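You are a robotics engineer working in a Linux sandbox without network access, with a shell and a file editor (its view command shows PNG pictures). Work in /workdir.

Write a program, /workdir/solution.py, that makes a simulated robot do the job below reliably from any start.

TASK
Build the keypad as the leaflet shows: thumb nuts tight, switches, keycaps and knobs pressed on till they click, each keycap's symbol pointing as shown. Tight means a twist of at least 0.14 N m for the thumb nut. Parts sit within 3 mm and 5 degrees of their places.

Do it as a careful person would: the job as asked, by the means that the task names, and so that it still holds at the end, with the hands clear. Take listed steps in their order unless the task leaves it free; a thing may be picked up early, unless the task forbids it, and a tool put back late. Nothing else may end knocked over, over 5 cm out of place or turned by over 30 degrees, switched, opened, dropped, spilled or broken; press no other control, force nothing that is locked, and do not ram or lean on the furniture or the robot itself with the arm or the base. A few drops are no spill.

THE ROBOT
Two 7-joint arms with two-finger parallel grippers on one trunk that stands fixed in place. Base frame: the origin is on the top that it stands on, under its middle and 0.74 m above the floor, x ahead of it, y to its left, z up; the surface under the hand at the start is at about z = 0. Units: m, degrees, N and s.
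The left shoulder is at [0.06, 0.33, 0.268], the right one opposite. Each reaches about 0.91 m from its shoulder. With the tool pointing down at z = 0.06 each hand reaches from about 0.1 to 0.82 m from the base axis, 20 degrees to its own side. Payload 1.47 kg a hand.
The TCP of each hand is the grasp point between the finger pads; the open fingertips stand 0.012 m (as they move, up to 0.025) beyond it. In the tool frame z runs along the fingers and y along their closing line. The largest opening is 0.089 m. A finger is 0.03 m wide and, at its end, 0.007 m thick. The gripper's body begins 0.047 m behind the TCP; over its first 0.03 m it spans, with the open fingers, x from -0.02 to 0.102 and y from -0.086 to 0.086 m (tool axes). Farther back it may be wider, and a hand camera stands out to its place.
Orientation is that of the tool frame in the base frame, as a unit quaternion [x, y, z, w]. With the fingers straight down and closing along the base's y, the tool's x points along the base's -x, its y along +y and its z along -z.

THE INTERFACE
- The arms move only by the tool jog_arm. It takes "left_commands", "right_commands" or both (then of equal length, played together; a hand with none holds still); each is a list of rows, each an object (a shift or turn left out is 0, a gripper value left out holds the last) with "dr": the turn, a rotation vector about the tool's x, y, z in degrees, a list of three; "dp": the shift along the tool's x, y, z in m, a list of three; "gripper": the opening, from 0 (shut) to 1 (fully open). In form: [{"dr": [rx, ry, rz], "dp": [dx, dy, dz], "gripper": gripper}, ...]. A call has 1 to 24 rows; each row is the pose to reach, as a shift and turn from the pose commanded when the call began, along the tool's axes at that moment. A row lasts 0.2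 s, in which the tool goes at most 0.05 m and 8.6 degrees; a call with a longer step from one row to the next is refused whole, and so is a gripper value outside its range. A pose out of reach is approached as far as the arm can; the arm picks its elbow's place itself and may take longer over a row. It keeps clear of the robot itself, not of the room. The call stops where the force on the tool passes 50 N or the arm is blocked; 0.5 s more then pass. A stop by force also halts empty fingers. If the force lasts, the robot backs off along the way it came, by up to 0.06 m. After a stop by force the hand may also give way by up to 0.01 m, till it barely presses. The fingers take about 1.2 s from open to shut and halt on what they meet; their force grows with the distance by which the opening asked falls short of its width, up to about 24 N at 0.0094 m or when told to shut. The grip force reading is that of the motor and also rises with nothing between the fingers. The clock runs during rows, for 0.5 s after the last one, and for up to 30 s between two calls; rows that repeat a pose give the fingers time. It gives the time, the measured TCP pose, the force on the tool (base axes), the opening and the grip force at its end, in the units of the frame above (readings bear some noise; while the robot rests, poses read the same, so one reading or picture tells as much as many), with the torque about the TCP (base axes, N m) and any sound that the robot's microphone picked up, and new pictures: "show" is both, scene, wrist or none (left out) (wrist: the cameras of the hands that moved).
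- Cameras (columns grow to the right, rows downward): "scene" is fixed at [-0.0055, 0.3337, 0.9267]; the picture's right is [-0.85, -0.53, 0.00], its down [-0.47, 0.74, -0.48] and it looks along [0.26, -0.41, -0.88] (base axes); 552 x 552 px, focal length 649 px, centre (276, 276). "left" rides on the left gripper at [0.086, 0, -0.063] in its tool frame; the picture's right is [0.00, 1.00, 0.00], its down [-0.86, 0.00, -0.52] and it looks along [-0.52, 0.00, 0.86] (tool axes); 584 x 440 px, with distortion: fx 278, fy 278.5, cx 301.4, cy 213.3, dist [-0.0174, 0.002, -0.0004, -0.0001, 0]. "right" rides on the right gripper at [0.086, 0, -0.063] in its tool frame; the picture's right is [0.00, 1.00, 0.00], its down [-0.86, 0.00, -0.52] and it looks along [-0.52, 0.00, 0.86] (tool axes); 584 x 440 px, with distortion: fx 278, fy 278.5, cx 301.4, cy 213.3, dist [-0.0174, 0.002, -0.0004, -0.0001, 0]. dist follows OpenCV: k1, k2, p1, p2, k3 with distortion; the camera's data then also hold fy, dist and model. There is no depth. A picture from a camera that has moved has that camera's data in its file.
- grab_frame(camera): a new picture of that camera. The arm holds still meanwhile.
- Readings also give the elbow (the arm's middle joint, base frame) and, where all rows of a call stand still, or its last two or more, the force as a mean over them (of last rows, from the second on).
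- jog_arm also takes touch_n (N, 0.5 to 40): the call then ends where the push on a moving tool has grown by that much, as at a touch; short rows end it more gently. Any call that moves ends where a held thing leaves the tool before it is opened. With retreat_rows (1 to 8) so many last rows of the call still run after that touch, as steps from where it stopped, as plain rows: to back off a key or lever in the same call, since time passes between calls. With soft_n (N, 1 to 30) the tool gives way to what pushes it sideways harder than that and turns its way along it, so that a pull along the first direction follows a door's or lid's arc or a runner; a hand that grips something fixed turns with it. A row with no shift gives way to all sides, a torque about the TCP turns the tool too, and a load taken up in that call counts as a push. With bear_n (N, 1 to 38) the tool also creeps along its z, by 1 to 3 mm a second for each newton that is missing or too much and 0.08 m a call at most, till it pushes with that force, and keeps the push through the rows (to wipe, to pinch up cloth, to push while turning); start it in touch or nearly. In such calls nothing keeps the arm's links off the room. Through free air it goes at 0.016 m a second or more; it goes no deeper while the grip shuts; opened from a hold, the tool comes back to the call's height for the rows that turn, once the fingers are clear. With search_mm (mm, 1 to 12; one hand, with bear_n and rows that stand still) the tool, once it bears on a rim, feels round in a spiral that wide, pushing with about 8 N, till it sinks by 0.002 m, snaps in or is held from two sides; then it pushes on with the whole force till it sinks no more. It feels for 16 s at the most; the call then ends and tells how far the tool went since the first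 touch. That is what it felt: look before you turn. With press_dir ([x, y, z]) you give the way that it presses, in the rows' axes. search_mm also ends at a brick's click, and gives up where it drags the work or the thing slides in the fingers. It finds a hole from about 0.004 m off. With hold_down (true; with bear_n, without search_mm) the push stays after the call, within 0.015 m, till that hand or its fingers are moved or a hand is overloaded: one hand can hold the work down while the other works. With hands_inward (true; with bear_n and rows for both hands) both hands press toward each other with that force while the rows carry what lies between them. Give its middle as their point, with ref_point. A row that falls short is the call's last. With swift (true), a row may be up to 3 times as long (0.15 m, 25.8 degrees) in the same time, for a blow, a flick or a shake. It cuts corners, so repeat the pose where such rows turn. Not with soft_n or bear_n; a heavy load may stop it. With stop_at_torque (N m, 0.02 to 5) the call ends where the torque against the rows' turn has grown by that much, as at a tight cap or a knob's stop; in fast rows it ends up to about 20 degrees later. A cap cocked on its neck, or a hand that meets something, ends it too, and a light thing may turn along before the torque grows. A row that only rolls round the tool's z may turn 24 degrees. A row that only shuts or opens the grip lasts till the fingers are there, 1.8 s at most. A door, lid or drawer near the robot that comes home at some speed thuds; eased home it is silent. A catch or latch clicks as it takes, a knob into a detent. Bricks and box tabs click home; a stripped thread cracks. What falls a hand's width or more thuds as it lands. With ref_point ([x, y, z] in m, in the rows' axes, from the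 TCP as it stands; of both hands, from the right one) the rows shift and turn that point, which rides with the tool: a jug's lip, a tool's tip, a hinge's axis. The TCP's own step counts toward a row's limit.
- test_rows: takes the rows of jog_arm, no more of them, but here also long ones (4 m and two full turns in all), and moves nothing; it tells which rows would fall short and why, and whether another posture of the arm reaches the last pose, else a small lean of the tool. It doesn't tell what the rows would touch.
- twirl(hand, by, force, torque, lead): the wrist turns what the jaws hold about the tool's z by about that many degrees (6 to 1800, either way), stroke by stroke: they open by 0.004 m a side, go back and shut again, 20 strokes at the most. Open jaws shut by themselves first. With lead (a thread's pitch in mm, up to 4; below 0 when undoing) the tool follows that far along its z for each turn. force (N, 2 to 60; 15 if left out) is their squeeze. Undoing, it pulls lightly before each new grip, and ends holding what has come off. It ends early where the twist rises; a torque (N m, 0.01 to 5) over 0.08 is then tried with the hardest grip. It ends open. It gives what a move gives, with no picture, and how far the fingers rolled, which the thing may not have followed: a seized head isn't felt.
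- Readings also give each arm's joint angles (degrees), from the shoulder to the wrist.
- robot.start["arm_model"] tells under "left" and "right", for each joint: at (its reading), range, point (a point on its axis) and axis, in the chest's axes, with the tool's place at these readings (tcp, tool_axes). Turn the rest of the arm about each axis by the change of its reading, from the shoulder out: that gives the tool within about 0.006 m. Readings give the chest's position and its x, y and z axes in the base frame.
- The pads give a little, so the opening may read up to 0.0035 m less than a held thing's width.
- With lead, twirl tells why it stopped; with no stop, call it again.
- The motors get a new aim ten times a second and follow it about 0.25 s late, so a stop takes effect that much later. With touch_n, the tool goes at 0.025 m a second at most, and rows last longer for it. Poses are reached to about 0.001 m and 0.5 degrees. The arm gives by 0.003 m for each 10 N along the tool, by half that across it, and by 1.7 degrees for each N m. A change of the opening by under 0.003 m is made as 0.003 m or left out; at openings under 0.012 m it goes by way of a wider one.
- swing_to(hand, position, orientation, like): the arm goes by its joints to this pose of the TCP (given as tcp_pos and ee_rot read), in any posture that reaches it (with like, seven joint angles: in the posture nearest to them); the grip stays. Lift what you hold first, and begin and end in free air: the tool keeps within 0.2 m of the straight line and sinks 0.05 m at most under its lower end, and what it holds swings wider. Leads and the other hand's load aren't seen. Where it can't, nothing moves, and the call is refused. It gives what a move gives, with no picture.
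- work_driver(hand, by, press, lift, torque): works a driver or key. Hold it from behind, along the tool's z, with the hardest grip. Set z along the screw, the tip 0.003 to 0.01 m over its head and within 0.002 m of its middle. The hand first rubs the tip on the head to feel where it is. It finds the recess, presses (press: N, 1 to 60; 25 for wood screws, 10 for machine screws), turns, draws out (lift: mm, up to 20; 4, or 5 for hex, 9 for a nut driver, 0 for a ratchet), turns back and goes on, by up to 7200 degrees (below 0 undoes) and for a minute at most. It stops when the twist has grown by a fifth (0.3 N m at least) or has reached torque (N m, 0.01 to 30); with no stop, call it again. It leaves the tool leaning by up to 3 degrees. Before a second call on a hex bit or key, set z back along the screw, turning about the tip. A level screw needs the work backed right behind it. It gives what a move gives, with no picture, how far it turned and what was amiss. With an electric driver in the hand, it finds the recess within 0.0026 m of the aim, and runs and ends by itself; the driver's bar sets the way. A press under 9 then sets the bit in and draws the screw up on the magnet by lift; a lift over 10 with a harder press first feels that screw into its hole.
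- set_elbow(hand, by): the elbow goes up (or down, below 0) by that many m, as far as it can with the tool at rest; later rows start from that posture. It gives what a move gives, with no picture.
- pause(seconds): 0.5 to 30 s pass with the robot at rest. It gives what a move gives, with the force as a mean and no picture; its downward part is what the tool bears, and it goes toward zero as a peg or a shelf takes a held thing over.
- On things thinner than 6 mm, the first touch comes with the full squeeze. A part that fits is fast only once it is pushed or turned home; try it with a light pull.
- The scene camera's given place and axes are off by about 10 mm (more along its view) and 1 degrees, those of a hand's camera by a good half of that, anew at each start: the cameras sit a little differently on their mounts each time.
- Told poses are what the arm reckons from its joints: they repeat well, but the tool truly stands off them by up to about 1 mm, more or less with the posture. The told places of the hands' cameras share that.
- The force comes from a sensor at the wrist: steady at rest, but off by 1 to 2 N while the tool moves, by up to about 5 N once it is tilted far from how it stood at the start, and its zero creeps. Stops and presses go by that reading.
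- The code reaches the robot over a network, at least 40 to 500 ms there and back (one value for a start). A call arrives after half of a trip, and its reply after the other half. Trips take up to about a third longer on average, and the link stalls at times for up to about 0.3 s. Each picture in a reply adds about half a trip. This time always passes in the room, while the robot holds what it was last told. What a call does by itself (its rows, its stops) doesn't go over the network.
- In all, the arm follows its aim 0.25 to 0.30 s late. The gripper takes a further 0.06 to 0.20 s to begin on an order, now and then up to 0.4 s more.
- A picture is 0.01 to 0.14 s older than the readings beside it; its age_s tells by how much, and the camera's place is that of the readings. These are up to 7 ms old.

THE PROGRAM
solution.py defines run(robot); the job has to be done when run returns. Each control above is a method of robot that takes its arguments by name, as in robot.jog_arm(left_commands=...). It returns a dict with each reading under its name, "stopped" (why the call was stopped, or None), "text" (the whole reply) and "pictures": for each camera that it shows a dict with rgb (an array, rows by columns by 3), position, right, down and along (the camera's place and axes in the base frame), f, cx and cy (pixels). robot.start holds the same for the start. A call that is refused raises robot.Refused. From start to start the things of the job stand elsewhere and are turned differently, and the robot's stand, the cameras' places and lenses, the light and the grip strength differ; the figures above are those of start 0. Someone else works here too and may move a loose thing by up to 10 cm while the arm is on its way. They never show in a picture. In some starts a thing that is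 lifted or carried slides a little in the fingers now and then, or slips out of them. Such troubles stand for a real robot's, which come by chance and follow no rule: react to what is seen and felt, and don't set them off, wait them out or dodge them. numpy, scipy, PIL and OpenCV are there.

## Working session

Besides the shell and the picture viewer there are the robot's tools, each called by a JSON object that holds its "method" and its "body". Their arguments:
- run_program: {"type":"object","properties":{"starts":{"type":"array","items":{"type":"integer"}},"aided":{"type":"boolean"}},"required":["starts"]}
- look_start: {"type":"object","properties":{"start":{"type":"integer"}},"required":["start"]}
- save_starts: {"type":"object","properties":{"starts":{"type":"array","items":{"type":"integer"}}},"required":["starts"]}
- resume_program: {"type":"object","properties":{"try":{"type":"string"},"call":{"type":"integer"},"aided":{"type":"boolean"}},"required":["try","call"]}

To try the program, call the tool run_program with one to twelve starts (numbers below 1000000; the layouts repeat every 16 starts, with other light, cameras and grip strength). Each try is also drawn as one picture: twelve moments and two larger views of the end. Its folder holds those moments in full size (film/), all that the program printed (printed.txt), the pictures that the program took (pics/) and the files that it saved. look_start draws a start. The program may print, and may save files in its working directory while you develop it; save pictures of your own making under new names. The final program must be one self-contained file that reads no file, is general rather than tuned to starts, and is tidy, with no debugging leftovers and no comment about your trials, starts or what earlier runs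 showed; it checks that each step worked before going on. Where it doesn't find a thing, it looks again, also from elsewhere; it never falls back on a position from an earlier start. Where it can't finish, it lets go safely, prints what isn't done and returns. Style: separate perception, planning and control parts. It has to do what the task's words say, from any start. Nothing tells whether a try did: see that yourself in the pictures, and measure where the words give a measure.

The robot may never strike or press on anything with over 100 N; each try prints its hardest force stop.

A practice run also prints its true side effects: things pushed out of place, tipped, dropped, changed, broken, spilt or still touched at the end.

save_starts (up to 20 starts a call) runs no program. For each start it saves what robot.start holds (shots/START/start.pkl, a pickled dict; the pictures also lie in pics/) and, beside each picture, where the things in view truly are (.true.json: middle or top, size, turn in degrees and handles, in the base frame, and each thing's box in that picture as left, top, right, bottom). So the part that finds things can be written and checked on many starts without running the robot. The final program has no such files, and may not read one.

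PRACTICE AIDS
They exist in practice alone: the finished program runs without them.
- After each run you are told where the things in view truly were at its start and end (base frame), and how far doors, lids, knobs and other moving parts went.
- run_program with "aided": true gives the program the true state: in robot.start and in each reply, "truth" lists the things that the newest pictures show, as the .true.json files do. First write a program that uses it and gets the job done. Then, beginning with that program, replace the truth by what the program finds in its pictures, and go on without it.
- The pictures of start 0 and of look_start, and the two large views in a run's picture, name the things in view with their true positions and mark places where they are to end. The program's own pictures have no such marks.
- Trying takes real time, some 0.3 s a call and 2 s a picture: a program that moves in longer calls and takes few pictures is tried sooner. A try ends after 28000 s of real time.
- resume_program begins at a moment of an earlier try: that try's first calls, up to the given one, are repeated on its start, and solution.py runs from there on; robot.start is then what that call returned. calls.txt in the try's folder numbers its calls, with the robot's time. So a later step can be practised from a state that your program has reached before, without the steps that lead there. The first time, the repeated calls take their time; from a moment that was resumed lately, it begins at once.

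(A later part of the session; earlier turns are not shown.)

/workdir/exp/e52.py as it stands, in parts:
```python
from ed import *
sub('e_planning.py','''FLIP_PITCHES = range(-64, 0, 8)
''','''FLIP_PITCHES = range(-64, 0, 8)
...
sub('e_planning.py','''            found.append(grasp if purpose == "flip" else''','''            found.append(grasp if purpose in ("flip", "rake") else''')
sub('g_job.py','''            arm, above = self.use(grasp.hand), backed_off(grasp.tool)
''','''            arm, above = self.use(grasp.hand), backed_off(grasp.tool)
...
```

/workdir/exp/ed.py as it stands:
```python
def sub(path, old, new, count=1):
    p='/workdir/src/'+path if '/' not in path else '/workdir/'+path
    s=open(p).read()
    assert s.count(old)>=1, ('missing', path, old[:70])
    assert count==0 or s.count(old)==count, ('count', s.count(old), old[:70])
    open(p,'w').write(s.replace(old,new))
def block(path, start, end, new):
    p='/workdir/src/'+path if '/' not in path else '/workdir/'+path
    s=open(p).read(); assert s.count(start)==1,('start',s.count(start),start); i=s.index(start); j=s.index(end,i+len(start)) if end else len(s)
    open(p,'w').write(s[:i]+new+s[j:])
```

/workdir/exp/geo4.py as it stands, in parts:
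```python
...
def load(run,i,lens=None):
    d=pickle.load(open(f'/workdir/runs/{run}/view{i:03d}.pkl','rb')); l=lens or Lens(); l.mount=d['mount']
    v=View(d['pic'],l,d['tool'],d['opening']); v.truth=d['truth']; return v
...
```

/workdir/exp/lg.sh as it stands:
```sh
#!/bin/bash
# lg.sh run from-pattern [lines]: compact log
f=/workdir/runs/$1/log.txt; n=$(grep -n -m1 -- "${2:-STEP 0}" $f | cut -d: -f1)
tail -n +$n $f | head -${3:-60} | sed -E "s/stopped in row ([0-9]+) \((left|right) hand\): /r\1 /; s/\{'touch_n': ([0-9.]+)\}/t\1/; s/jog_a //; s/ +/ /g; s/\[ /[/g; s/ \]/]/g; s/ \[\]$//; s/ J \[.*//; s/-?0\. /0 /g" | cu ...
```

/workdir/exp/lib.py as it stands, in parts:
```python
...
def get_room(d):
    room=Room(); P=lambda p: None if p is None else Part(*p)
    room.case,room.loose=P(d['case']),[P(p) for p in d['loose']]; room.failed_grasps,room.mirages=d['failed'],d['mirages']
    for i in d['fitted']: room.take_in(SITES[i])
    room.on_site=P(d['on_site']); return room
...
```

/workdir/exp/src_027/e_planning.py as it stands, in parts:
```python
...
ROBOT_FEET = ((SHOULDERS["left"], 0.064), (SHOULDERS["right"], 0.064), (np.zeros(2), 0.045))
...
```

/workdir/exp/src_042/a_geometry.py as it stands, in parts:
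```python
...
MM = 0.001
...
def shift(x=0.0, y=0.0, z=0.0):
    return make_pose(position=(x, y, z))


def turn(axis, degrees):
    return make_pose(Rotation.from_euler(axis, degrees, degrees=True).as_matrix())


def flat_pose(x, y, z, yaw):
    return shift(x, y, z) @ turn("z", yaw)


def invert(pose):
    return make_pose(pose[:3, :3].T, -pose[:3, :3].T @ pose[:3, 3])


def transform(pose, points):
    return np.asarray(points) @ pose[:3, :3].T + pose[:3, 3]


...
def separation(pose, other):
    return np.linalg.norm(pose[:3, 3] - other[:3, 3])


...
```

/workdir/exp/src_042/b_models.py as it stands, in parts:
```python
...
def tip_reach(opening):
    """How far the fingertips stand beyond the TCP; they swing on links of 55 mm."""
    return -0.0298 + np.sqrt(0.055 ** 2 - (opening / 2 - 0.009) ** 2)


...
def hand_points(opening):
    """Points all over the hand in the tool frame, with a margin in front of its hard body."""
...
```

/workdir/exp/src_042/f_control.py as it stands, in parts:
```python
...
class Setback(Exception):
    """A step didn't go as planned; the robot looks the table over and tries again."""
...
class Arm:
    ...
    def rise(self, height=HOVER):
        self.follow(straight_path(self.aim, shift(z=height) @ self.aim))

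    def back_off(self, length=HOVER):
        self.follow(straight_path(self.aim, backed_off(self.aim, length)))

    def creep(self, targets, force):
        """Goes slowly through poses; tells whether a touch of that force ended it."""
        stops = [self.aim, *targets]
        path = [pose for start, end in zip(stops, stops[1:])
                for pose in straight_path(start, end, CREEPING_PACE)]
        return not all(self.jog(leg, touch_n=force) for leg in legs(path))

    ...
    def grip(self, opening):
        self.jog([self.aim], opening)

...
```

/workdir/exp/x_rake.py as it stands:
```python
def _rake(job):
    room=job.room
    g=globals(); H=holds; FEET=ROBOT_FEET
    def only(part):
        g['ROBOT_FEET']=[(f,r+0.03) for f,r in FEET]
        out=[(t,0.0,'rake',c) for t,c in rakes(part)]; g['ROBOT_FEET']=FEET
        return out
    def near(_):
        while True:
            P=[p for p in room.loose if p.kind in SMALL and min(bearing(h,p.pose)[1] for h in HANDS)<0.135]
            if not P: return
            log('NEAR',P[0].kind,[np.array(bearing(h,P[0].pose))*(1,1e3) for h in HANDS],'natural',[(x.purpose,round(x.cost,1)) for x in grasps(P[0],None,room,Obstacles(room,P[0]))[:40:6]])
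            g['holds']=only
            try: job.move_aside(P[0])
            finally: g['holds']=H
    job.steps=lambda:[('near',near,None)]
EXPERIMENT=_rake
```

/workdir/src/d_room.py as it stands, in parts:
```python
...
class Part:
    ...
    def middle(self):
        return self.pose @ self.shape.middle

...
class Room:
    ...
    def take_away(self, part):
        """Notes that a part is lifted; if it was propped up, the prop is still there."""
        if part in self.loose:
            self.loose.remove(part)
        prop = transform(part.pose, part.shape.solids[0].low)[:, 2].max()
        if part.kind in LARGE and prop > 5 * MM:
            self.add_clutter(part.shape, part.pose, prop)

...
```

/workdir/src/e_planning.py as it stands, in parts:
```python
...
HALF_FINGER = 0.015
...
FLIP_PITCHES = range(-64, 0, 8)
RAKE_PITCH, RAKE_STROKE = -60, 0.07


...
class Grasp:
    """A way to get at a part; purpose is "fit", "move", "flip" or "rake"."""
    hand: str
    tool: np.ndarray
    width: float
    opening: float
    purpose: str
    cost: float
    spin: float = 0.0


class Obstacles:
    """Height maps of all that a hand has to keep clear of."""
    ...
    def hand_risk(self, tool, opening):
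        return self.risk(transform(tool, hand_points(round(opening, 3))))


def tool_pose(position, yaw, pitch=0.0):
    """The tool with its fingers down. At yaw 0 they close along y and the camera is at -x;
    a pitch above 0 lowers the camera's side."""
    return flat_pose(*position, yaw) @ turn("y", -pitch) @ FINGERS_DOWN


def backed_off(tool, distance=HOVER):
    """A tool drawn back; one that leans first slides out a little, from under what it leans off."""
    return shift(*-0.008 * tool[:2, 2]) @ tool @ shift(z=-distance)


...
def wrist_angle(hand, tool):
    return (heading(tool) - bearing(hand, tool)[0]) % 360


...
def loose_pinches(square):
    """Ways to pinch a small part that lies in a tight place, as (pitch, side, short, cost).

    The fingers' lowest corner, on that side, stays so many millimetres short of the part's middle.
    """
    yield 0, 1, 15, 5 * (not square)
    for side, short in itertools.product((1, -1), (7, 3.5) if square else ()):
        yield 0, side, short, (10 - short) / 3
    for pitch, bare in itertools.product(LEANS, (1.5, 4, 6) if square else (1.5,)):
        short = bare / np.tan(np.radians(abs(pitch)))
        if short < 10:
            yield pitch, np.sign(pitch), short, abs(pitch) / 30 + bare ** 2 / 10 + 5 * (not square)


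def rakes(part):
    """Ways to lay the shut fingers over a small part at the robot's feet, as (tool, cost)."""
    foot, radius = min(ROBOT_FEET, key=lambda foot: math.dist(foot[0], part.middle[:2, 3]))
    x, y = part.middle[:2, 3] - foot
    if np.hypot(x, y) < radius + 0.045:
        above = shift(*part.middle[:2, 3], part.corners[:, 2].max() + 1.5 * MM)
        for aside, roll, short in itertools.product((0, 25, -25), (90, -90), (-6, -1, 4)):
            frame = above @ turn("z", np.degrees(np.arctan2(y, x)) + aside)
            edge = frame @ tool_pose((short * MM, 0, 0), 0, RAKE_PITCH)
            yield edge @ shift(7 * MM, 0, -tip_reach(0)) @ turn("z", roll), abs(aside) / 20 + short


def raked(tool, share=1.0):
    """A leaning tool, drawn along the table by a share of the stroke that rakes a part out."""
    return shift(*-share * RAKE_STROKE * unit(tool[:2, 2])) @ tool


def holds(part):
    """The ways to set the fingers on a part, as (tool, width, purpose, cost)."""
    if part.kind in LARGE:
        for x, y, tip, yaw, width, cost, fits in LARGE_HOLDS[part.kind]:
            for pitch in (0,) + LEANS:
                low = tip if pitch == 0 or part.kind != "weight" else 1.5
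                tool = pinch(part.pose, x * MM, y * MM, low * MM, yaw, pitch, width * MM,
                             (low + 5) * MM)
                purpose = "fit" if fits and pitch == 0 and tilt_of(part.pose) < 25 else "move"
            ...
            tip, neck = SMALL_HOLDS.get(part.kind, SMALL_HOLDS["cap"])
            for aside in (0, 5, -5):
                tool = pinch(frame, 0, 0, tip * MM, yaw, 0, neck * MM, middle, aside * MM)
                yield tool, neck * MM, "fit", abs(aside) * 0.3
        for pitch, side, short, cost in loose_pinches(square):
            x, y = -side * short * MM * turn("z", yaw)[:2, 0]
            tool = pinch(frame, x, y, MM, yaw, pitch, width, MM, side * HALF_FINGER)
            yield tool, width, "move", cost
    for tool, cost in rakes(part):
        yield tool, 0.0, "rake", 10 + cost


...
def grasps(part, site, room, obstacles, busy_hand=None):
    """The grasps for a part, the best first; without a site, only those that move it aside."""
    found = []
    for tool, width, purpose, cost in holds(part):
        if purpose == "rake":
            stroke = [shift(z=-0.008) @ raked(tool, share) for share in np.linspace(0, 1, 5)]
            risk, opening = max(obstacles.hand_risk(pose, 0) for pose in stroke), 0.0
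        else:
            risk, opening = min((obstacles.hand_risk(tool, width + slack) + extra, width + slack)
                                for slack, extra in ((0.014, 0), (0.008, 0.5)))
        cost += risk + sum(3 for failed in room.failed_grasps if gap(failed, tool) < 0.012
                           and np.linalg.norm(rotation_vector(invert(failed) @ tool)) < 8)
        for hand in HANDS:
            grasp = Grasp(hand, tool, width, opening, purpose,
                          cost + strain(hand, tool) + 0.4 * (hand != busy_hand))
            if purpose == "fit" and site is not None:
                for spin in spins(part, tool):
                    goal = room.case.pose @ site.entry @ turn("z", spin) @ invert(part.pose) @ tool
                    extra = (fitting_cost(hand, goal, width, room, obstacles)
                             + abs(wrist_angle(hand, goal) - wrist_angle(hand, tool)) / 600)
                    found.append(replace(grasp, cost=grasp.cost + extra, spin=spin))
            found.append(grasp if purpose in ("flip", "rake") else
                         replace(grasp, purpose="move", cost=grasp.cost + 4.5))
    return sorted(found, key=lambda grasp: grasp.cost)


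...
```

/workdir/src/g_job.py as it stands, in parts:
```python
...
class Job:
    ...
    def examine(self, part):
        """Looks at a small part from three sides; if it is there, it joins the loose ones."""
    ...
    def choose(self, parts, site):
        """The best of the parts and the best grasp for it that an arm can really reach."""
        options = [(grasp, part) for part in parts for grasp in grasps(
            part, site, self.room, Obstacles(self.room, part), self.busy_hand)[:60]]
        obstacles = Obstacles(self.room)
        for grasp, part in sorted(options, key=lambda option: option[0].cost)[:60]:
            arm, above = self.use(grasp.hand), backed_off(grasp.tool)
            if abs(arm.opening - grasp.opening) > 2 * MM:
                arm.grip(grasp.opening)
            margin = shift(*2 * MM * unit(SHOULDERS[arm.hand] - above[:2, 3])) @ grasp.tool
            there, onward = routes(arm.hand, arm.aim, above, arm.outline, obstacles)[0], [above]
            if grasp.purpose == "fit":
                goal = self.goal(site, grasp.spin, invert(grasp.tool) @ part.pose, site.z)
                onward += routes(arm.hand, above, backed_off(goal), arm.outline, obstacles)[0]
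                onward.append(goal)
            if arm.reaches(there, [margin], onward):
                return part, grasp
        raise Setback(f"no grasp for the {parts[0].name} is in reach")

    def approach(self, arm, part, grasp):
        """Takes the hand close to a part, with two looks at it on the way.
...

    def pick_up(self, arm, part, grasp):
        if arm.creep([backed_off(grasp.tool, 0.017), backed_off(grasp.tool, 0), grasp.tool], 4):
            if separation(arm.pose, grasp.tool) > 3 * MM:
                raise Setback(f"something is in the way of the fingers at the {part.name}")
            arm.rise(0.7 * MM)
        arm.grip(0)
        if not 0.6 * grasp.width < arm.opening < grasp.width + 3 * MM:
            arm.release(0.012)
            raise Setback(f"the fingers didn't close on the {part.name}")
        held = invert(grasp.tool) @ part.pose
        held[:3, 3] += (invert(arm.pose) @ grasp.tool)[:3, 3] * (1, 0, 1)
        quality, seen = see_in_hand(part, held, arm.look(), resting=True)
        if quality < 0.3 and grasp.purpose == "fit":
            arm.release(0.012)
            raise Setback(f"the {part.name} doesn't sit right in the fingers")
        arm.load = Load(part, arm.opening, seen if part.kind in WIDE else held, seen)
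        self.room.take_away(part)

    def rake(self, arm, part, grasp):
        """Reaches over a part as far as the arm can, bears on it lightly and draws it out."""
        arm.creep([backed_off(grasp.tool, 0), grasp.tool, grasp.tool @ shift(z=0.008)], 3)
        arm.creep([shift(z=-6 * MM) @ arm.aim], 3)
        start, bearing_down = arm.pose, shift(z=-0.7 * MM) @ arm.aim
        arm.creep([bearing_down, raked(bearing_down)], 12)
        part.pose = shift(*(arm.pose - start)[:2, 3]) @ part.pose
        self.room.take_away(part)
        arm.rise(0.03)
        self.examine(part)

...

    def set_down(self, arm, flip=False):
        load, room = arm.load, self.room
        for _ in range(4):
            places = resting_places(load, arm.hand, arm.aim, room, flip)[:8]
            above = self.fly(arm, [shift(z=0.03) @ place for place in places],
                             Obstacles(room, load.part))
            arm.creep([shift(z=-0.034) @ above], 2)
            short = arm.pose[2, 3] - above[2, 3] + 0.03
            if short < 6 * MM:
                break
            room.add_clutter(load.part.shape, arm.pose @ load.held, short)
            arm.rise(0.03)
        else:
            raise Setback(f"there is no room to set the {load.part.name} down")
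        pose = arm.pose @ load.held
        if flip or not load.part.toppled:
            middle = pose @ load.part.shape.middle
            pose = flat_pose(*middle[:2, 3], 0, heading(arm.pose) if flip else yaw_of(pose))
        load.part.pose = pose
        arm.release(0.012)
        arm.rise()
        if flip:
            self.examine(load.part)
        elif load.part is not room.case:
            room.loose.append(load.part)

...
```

```bash
cd /workdir && for r in runs/044_*; do echo == $r; exp/lg.sh $(basename $r) NEAR 40 210 | grep -v "short r\|short l"; done
```

```text
== runs/044_start48
[62 94s v15] NEAR green [array([-85.67, 593.06]), array([56.86, 81.97])] natural [('rake', np.float64(13.0)), ('rake', np.float64(16.7)), ('rake', np.float64(18.1)), ('rake', np.float64(20.5)), ('rake', np.floa
[67 127s v15] CHOOSE green [104.82 -261.36 0.01 128.73] right rake cost 6.3 head -33 wrist 270 tilt 60 open 0 spin 0 span 0.279
[71 138s v16] closer green True sup 0.77 d [0.41 0.06 -0.02 0 0 0.23] z -0.0 col 0.92 true d[-0.51 0.08 0.81] yaw 126.0 tilt 0 sym [0.96 0.79]
[73 144s v16] r t5 z 40.7 F [0.8, 0.8, -0.5] w 0.0
[74 144s v17] closer green True sup 0.64 d [-0.23 -0.01 0 0 0 -0.06] z -0.0 col 0.92 true d[-0.67 0.25 0.81] yaw 126.0 tilt 0 sym [0.95 0.81]
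[75 148s v17] r t3 z 27.7 F [0.8, 0.8, 0.4] w 0.0 ['r13 touch']
[76 150s v17] r t3 z 27.7 F [1.0, 1.0, 0.3] w 0.0 ['r2 touch']
[77 155s v17] r t12 z 28.6 F [1.5, 0.4, 5.9] w 0.0
[87 173s v20] ROUND green False views [18, 19, 20] sup 0.24 col 0.50 from [143.17 -201.95 5.19] to [135.6 -209.27 8.08] tilt 102 true d[-4.6 -7.73 -2.08] yaw 127.0 tilt 0
[89 183s v20] END real 304 cpu 103
== runs/044_start53
[53 65s v15] NEAR switch [array([-2.26, 96.18]), array([81.67, 663.21])] natural [('move', np.float64(12.2)), ('move', np.float64(17.1)), ('move', np.float64(18.7)), ('move', np.float64(20.3)), ('move', np.floa
[58 102s v15] CHOOSE switch [156.11 326.21 0.01 -1.32] left rake cost 24.0 head 88 wrist 90 tilt 60 open 0 spin 0 span 0.287
[61 106s v16] closer switch True sup 0.63 d [-0.83 0.03 -0.01 0 0 -3.51] z -0.0 col 0.46 true d[-0.28 0.74 0.51] yaw -94.0 tilt 0
[63 111s v16] l t5 z 44.6 F [0.1, 0.0, 0.2] w 0.0
[64 111s v17] closer switch True sup 0.63 d [-0.1 0.11 -0.01 0 0 -0.76] z -0.0 col 0.45 true d[-0.19 0.62 0.51] yaw -94.0 tilt 0
[65 115s v17] l t3 z 33.5 F [0.3, 0.1, 0.2] w 0.0 ["left hand out of reach, approached as far as the arm can: row 12 (row 12: the arm would meet the robot's body; short by 0.004 m and 0.0 degrees)"]
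[66 116s v17] l t3 z 30.7 F [0.9, 0.2, 2.4] w 0.0 ['r2 touch']
[67 122s v17] l t12 z 29.4 F [0.1, 0.0, 0.2] w 0.0
[78 138s v20] ROUND switch False views [18, 19, 20] sup 0.21 col 0.00 from [224.09 317.78 7.49] to [222.34 309.09 7.24] tilt 102 true d[-57.34 15.91 0.76] yaw -94.0 tilt 74
[81 150s v20] END real 239 cpu 58
== runs/044_start55
[52 60s v15] NEAR knob [array([5.41, 128.99]), array([79.18, 684.33])] natural [('move', np.float64(5.9)), ('move', np.float64(7.1)), ('move', np.float64(7.7)), ('move', np.float64(8.4)), ('move', np.float64(9.
[56 97s v15] CHOOSE knob [188.41 342.17 0.01 0.] left rake cost 11.1 head -60 wrist 293 tilt 60 open 0 spin 0 span 0.311
[60 105s v16] closer knob True sup 0.80 d [-0.64 -0.35 -0.02 0 0 0.] z -0.0 col 1.00 
[62 110s v16] l t5 z 44.5 F [0.2, 0.1, 0.1] w 0.0
[63 110s v17] closer knob True sup 0.80 d [-0.02 0.13 -0.02 0 0 0.] z -0.0 col 1.00 
[64 113s v17] l t3 z 34.1 F [0.6, 0.3, 1.3] w 0.0 ['r13 touch']
[65 115s v17] l t3 z 34.1 F [0.5, 0.5, 1.4] w 0.0 ['r2 touch']
[66 120s v17] l t12 z 33.2 F [0.0, 0.3, 0.1] w 0.0
[77 136s v20] ROUND knob False views [18, 19, 20] sup 0.13 col 0.00 from [247.65 377.64 7.47] to [251.58 385.72 9.94] tilt 90 
[79 142s v20] END real 232 cpu 52
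== runs/044_start58
[53 69s v15] NEAR knob [array([-93.81, 549.1]), array([108.04, 117.9])] natural [('move', np.float64(7.2)), ('move', np.float64(7.9)), ('move', np.float64(9.2)), ('move', np.float64(10.2)), ('move', np.float64(
[56 104s v15] swing r {} z 219.7 F [0.0, 0.2, -0.1] w 88.8
[59 106s v15] CHOOSE knob [23.5 -217.89 -0.01 -0.] right rake cost 13.4 head 173 wrist 67 tilt 60 open 0 spin 0 span 0.301
[62 111s v16] closer knob True sup 0.78 d [-0.76 -0.39 0 0 0 -0.] z -0.0 col 0.39 
[64 115s v16] r t5 z 45.0 F [-0.4, -0.2, -0.4] w 0.0
[65 115s v17] closer knob True sup 0.78 d [0.02 0.18 -0.01 0 0 -0.] z -0.0 col 0.35 
[66 119s v17] r t3 z 34.2 F [-0.4, -0.1, 0.0] w 0.0 ['r13 touch']
[67 121s v17] r t3 z 34.2 F [-0.3, 0.5, 0.7] w 0.0 ['r2 touch']
[68 123s v17] r t12 z 34.2 F [-0.3, -0.6, 4.5] w 0.0 ["right hand out of reach, approached as far as the arm can: row 7 (row 7: the arm would meet the robot's body; short by 0.003 m and 0.0 degrees)"]
[78 139s v20] ROUND knob True views [18, 19, 20] sup 0.69 col 0.83 from [24.66 -203.3 7.48] to [25.14 -205.06 7.49] tilt 0 
[78 139s v20] NEAR knob [array([-93.73, 536.19]), array([105.59, 129.71])] natural [('move', np.float64(5.9)), ('move', np.float64(7.0)), ('move', np.float64(7.6)), ('move', np.float64(8.0)), ('move', np.float6
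[79 139s v20] CHOOSE knob [25.14 -205.06 -0.01 -1.08] right rake cost 13.6 head 41 wrist 293 tilt 60 open 0 spin 0 span 0.312
[82 147s v21] closer knob True sup 0.78 d [-0.89 -0.25 0 0 0 -0.] z -0.0 col 0.46 
[84 152s v21] r t5 z 45.0 F [-1.0, 0.2, -0.8] w 0.0
[85 152s v22] closer knob True sup 0.81 d [-0.05 0.09 -0.01 0 0 -0.] z -0.0 col 0.37 
[86 156s v22] r t3 z 34.0 F [-1.1, 0.1, 0.4] w 0.0 ['r13 touch']
[87 157s v22] r t3 z 34.0 F [-1.1, 0.2, 0.6] w 0.0 ['r2 touch']
[88 163s v22] r t12 z 33.9 F [0.0, -1.0, 3.7] w 0.0
[95 171s v22] swing r {} z 220.4 F [-0.2, 0.3, -0.4] w 0.0
[105 190s v25] ROUND knob True views [23, 24, 25] sup 0.69 col 0.84 from [-20.11 -152.6 7.47] to [-19.11 -153.62 7.56] tilt 0 
[107 197s v25] END real 267 cpu 56
== runs/044_start59
[53 69s v15] NEAR white [array([-87.22, 561.04]), array([74.75, 103.25])] natural [('move', np.float64(10.1)), ('move', np.float64(11.9)), ('move', np.float64(14.5)), ('move', np.float64(15.9)), ('move', np.flo
[55 102s v15] CHOOSE white [87.17 -230.38 0.02 145.93] right rake cost 14.7 head 165 wrist 90 tilt 60 open 0 spin 0 span 0.295
[58 106s v16] closer white True sup 0.79 d [-1.33 0.46 -0.01 0 0 1.47] z 0.0 col 0.60 true d[-0.01 0.51 0.79] yaw 147.0 tilt 0 sym [0.95 0.81]
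[60 111s v16] r t5 z 40.0 F [0.1, 0.3, 0.6] w 0.0
[61 111s v17] closer white True sup 0.66 d [-0.03 -0.39 0 0 0 0.07] z 0.0 col 0.40 true d[-0.24 0.19 0.79] yaw 147.0 tilt 0 sym [0 0.]
[62 115s v17] r t3 z 30.4 F [0.1, 0.0, 1.6] w 0.0 ['r12 touch']
[63 116s v17] r t3 z 30.4 F [0.1, 0.4, 2.1] w 0.0 ['r2 touch']
[64 122s v17] r t12 z 30.0 F [0.4, -1.8, 5.9] w 0.0
[75 140s v20] ROUND white True views [18, 19, 20] sup 0.78 col 0.81 from [104.24 -164.29 5.21] to [103.94 -165.43 5.25] tilt 0 true d[0.06 0.43 0.75] yaw 147.0 tilt 0
[75 140s v20] NEAR green [array([-80.92, 651.65]), array([9.12, 104.2])] natural [('rake', np.float64(8.7)), ('move', np.float64(13.2)), ('move', np.float64(14.7)), ('move', np.float64(16.3)), ('move', np.float
[76 140s v20] CHOOSE green [162.89 -313.47 0.02 153.01] right rake cost -1.7 head 124 wrist 113 tilt 60 open 0 spin 0 span 0.289
[80 156s v21] closer green True sup 0.66 d [-0.91 0.64 -0.05 0 0 1.86] z -0.0 col 0.82 true d[-0.4 0.45 0.83] yaw 155.0 tilt 0 sym [0.96 0.81]
[82 161s v21] r t5 z 40.6 F [-0.2, -0.6, 0.5] w 0.0
[83 161s v22] closer green True sup 0.64 d [0.23 0.1 -0.01 0 0 -0.08] z -0.0 col 0.69 true d[-0.15 0.44 0.84] yaw 155.0 tilt 0 sym [0 0.]
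[84 165s v22] r t3 z 30.7 F [0.1, -0.8, 1.4] w 0.0 ['r12 touch']
[85 166s v22] r t3 z 30.7 F [0.4, -0.2, 2.1] w 0.0 ['r2 touch']
[86 172s v22] r t12 z 29.4 F [-0.3, -0.4, 0.5] w 0.0
[97 190s v25] ROUND green False views [23, 24, 25] sup 0.24 col 0.00 from [219.35 -273.54 5.16] to [212.8 -279.74 9.4] tilt 90 true d[-51.8 -36.26 -3.4] yaw 155.0 tilt 0
[99 197s v25] END real 266 cpu 59
== runs/044_start61
[59 36s v8] NEAR green [array([-84.1 , 597.45]), array([46.93, 89.96])] natural [('rake', np.float64(11.0)), ('move', np.float64(14.8)), ('move', np.float64(17.8)), ('rake', np.float64(28.3)), ('move', np.float
[62 70s v8] swing r {} z 219.9 F [0.1, 0.3, 0.4] w 88.9
[64 72s v8] CHOOSE green [121.44 -264.28 0 28.36] right rake cost 0.6 head 137 wrist 90 tilt 60 open 0 spin 0 span 0.282
[67 76s v9] closer green True sup 0.78 d [-0.21 -0.62 0.01 0 0 1.57] z 0.0 col 0.86 true d[0.46 -0.07 0.8] yaw 29.0 tilt 0 sym [0.96 0.76]
[69 80s v9] r t5 z 40.2 F [0.3, -0.1, 0.2] w 0.0
[70 80s v10] closer green True sup 0.71 d [0.13 0.18 0 0 0 0.04] z 0.0 col 0.86 true d[0.44 -0.29 0.8] yaw 29.0 tilt 0 sym [0.95 0.79]
[71 83s v10] r t3 z 30.4 F [0.6, 0.3, 1.2] w 0.0 ['r13 touch']
[72 84s v10] r t3 z 30.4 F [0.5, 0.4, 1.8] w 0.0 ['r2 touch']
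[73 90s v10] r t12 z 30.3 F [0.5, -1.4, 5.3] w 0.0
[84 105s v13] ROUND green True views [11, 12, 13] sup 0.79 col 0.79 from [167.36 -212.91 5.2] to [165.87 -214.61 5.35] tilt 0 true d[0.13 -0.39 0.65] yaw 29.0 tilt 0
[86 114s v13] END real 162 cpu 43
```

```bash
cd /workdir/exp && cat > e53.py <<'E'
from ed import *
sub('e_planning.py','''RAKE_PITCH, RAKE_STROKE = -60, 0.07
''','''SWEEP_PITCH, SWEEP_GAP, SWEEP_LENGTH = -56, 0.004, 0.1
''')
sub('e_planning.py','''"flip" or "rake"."""''','''"flip" or "sweep"."""''')
block('e_planning.py','''def rakes(part):''','''def holds(part):''','''def sweeps(part):
    """Ways to set the shut fingers beside a small part that is too near the robot to be pinched.

    They lean away from the robot, with their edge and the camera toward the part: (tool, cost).
    """
    foot, radius = min(ROBOT_FEET, key=lambda foot: math.dist(foot[0], part.middle[:2, 3]))
    x, y = part.middle[:2, 3] - foot
    if np.hypot(x, y) > radius + 0.045:
        return
    for side, outward, short in itertools.product((1, -1), (20, 0), (-3, 0, 3)):
        frame = flat_pose(*part.middle[:2, 3], 0, np.degrees(np.arctan2(y, x)) - side * outward)
        rear = (side * transform(invert(frame), part.corners)[:, 1]).min()
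        edge = tool_pose((short * MM, side * (rear - SWEEP_GAP - HALF_FINGER), 2.5 * MM), 0,
                         SWEEP_PITCH)
        tool = frame @ edge @ shift(7 * MM, 0, -tip_reach(0)) @ turn("z", 90 * side)
        yield tool, (short + 3) / 3 + (outward == 0)


def sweep_path(tool):
    return [tool @ shift(x) for x in np.linspace(0, SWEEP_LENGTH, 8)]


''')
sub('e_planning.py','''    for tool, cost in rakes(part):
        yield tool, 0.0, "rake", 10 + cost
''','''    for tool, cost in sweeps(part):
        yield tool, 0.0, "sweep", 8 + cost
''')
sub('e_planning.py','''        if purpose == "rake":
            stroke = [shift(z=-0.008) @ raked(tool, share) for share in np.linspace(0, 1, 5)]
            risk, opening = max(obstacles.hand_risk(pose, 0) for pose in stroke), 0.0
''','''        if purpose == "sweep":
            poses = sweep_path(tool) + sweep_path(tool @ shift(0.025))
            risk, opening = max(obstacles.hand_risk(pose, 0) for pose in poses), 0.0
''')
sub('e_planning.py','''("flip", "rake")''','''("flip", "sweep")''')
sub('e_planning.py','''5 * (not square)''','''8 * (not square)''',2)
sub('g_job.py','''                onward.append(goal)
''','''                onward.append(goal)
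            elif grasp.purpose == "sweep":
                onward = sweep_path(margin)
''')
block('g_job.py','''    def pick_up(self, arm, part, grasp):''','''        arm.grip(0)
        if not 0.6''','''    def close_in(self, arm, part, tool):
        if arm.creep([backed_off(tool, 0.017), backed_off(tool, 0), tool], 4):
            if separation(arm.pose, tool) > 3 * MM:
                raise Setback(f"something is in the way of the fingers at the {part.name}")
            arm.rise(0.7 * MM)

    def pick_up(self, arm, part, grasp):
''')
block('g_job.py','''    def rake(self''','''    def set_down(''','''    def sweep(self, arm, part):
        """Pushes a part along the table with the edge of the fingers, and finds it again."""
        start = arm.pose @ shift(SWEEP_GAP)
        arm.creep(sweep_path(arm.aim)[-1:], 8)
        part.pose = shift(*(arm.pose - start)[:2, 3]) @ part.pose
        self.room.take_away(part)
        arm.rise()
        self.examine(part)

    def take(self, part, grasp):
        """Goes for a part; tells False if the hand is still empty and the part lies otherwise."""
        arm, part.doubtful = self.arms[grasp.hand], True
        self.room.failed_grasps.append(grasp.tool)
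        tool = self.approach(arm, part, grasp)
        if tool is not None:
            self.close_in(arm, part, tool)
            if grasp.purpose == "sweep":
                self.sweep(arm, part)
            else:
                self.pick_up(arm, part, replace(grasp, tool=tool))
                arm.back_off()
        self.room.failed_grasps.pop()
        return arm.load is not None

''')
E
python3 e53.py; sed -i "s/'rake',c) for t,c in rakes(part)/'sweep',c+8) for t,c in sweeps(part)/; s/<0.135/<0.12/" x_rake.py
cd .. && exp/mk.sh ATTEMPTS=3 exp/x_rake.py; awk 'length>100{print FILENAME":"FNR": "length": "$0}' src/*.py; cd exp; cat > t48.py <<'E'
from lib import *
d=pickle.load(open('/workdir/runs/044_start48/survey1.pkl','rb')); room=get_room(d['room']); room.clutter=d['clutter']
p=[p for p in room.loose if p.kind=='green'][0]
for g in grasps(p,None,room,Obstacles(room,p))[:22]:
    e=sweep_path(g.tool)[-1]
    print(g.hand,g.purpose,'%.1f'%g.cost,'wrist %.0f'%wrist_angle(g.hand,g.tool),'part in tool',transform(invert(g.tool),p.middle[:3,3])*1e3,'low %.1f'%(1e3*transform(g.tool,hand_points(0))[:,2].min()),'end',e[:3,3]*1e3)
E
python3 t48.py
```

```text
right move 15.7 wrist 163 part in tool [ 7.85  0.   25.2 ] low 1.8 end [ 175.41 -204.75  -25.43]
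right move 15.8 wrist 345 part in tool [-11.11   0.    23.88] low 1.6 end [  74.68 -285.53  112.09]
right move 16.7 wrist 163 part in tool [10.92  0.   23.13] low 1.8 end [ 172.52 -207.07  -25.43]
right move 16.8 wrist 345 part in tool [-10.28   0.    25.2 ] low 1.6 end [  75.9  -284.55  112.09]
right move 17.0 wrist 164 part in tool [ 5.39  0.   26.86] low 1.8 end [ 177.73 -202.9   -25.43]
right move 17.3 wrist 344 part in tool [-9.62 -0.   25.2 ] low 1.7 end [  62.21 -295.53  103.54]
right move 17.7 wrist 344 part in tool [-11.12   0.    23.53] low 1.7 end [  60.45 -296.94  103.54]
right move 18.5 wrist 345 part in tool [-9.62  0.   26.26] low 1.6 end [  76.87 -283.77  112.09]
right move 18.9 wrist 345 part in tool [-8.41  0.   26.54] low 1.7 end [  63.61 -294.41  103.54]
right move 22.7 wrist 10 part in tool [-11.11   0.    23.78] low 1.6 end [  90.77 -297.44  112.04]
right move 23.1 wrist 191 part in tool [10.92  0.   23.04] low 1.8 end [ 136.29 -180.54  -25.5 ]
right move 23.4 wrist 11 part in tool [-11.12   0.    23.44] low 1.6 end [  84.16 -314.42  103.48]
left move 32.7 wrist 123 part in tool [-11.11   0.    23.88] low 1.6 end [  74.68 -285.53  112.09]
left move 33.6 wrist 123 part in tool [-10.28   0.    25.2 ] low 1.6 end [  75.9  -284.55  112.09]
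right sweep 33.8 wrist 288 part in tool [30.23  6.43 20.45] low 0.1 end [  53.7  -212.03   21.98]
right sweep 34.1 wrist 72 part in tool [30.23 -6.43 20.45] low 0.1 end [ 170.54 -288.32   21.98]
right sweep 34.1 wrist 287 part in tool [30.23  4.75 22.94] low 0.1 end [  55.34 -209.52   21.98]
left move 34.4 wrist 123 part in tool [-9.62 -0.   25.2 ] low 1.7 end [  62.21 -295.53  103.54]
right sweep 34.4 wrist 287 part in tool [30.23  3.07 25.43] low 0.1 end [  56.98 -207.     21.98]
right sweep 34.4 wrist 73 part in tool [30.23 -4.75 22.94] low 0.1 end [ 172.18 -285.81   21.98]
right sweep 34.7 wrist 73 part in tool [30.23 -3.07 25.43] low 0.1 end [ 173.83 -283.3    21.98]
left move 34.9 wrist 124 part in tool [-11.12   0.    23.53] low 1.7 end [  60.45 -296.94  103.54]
```

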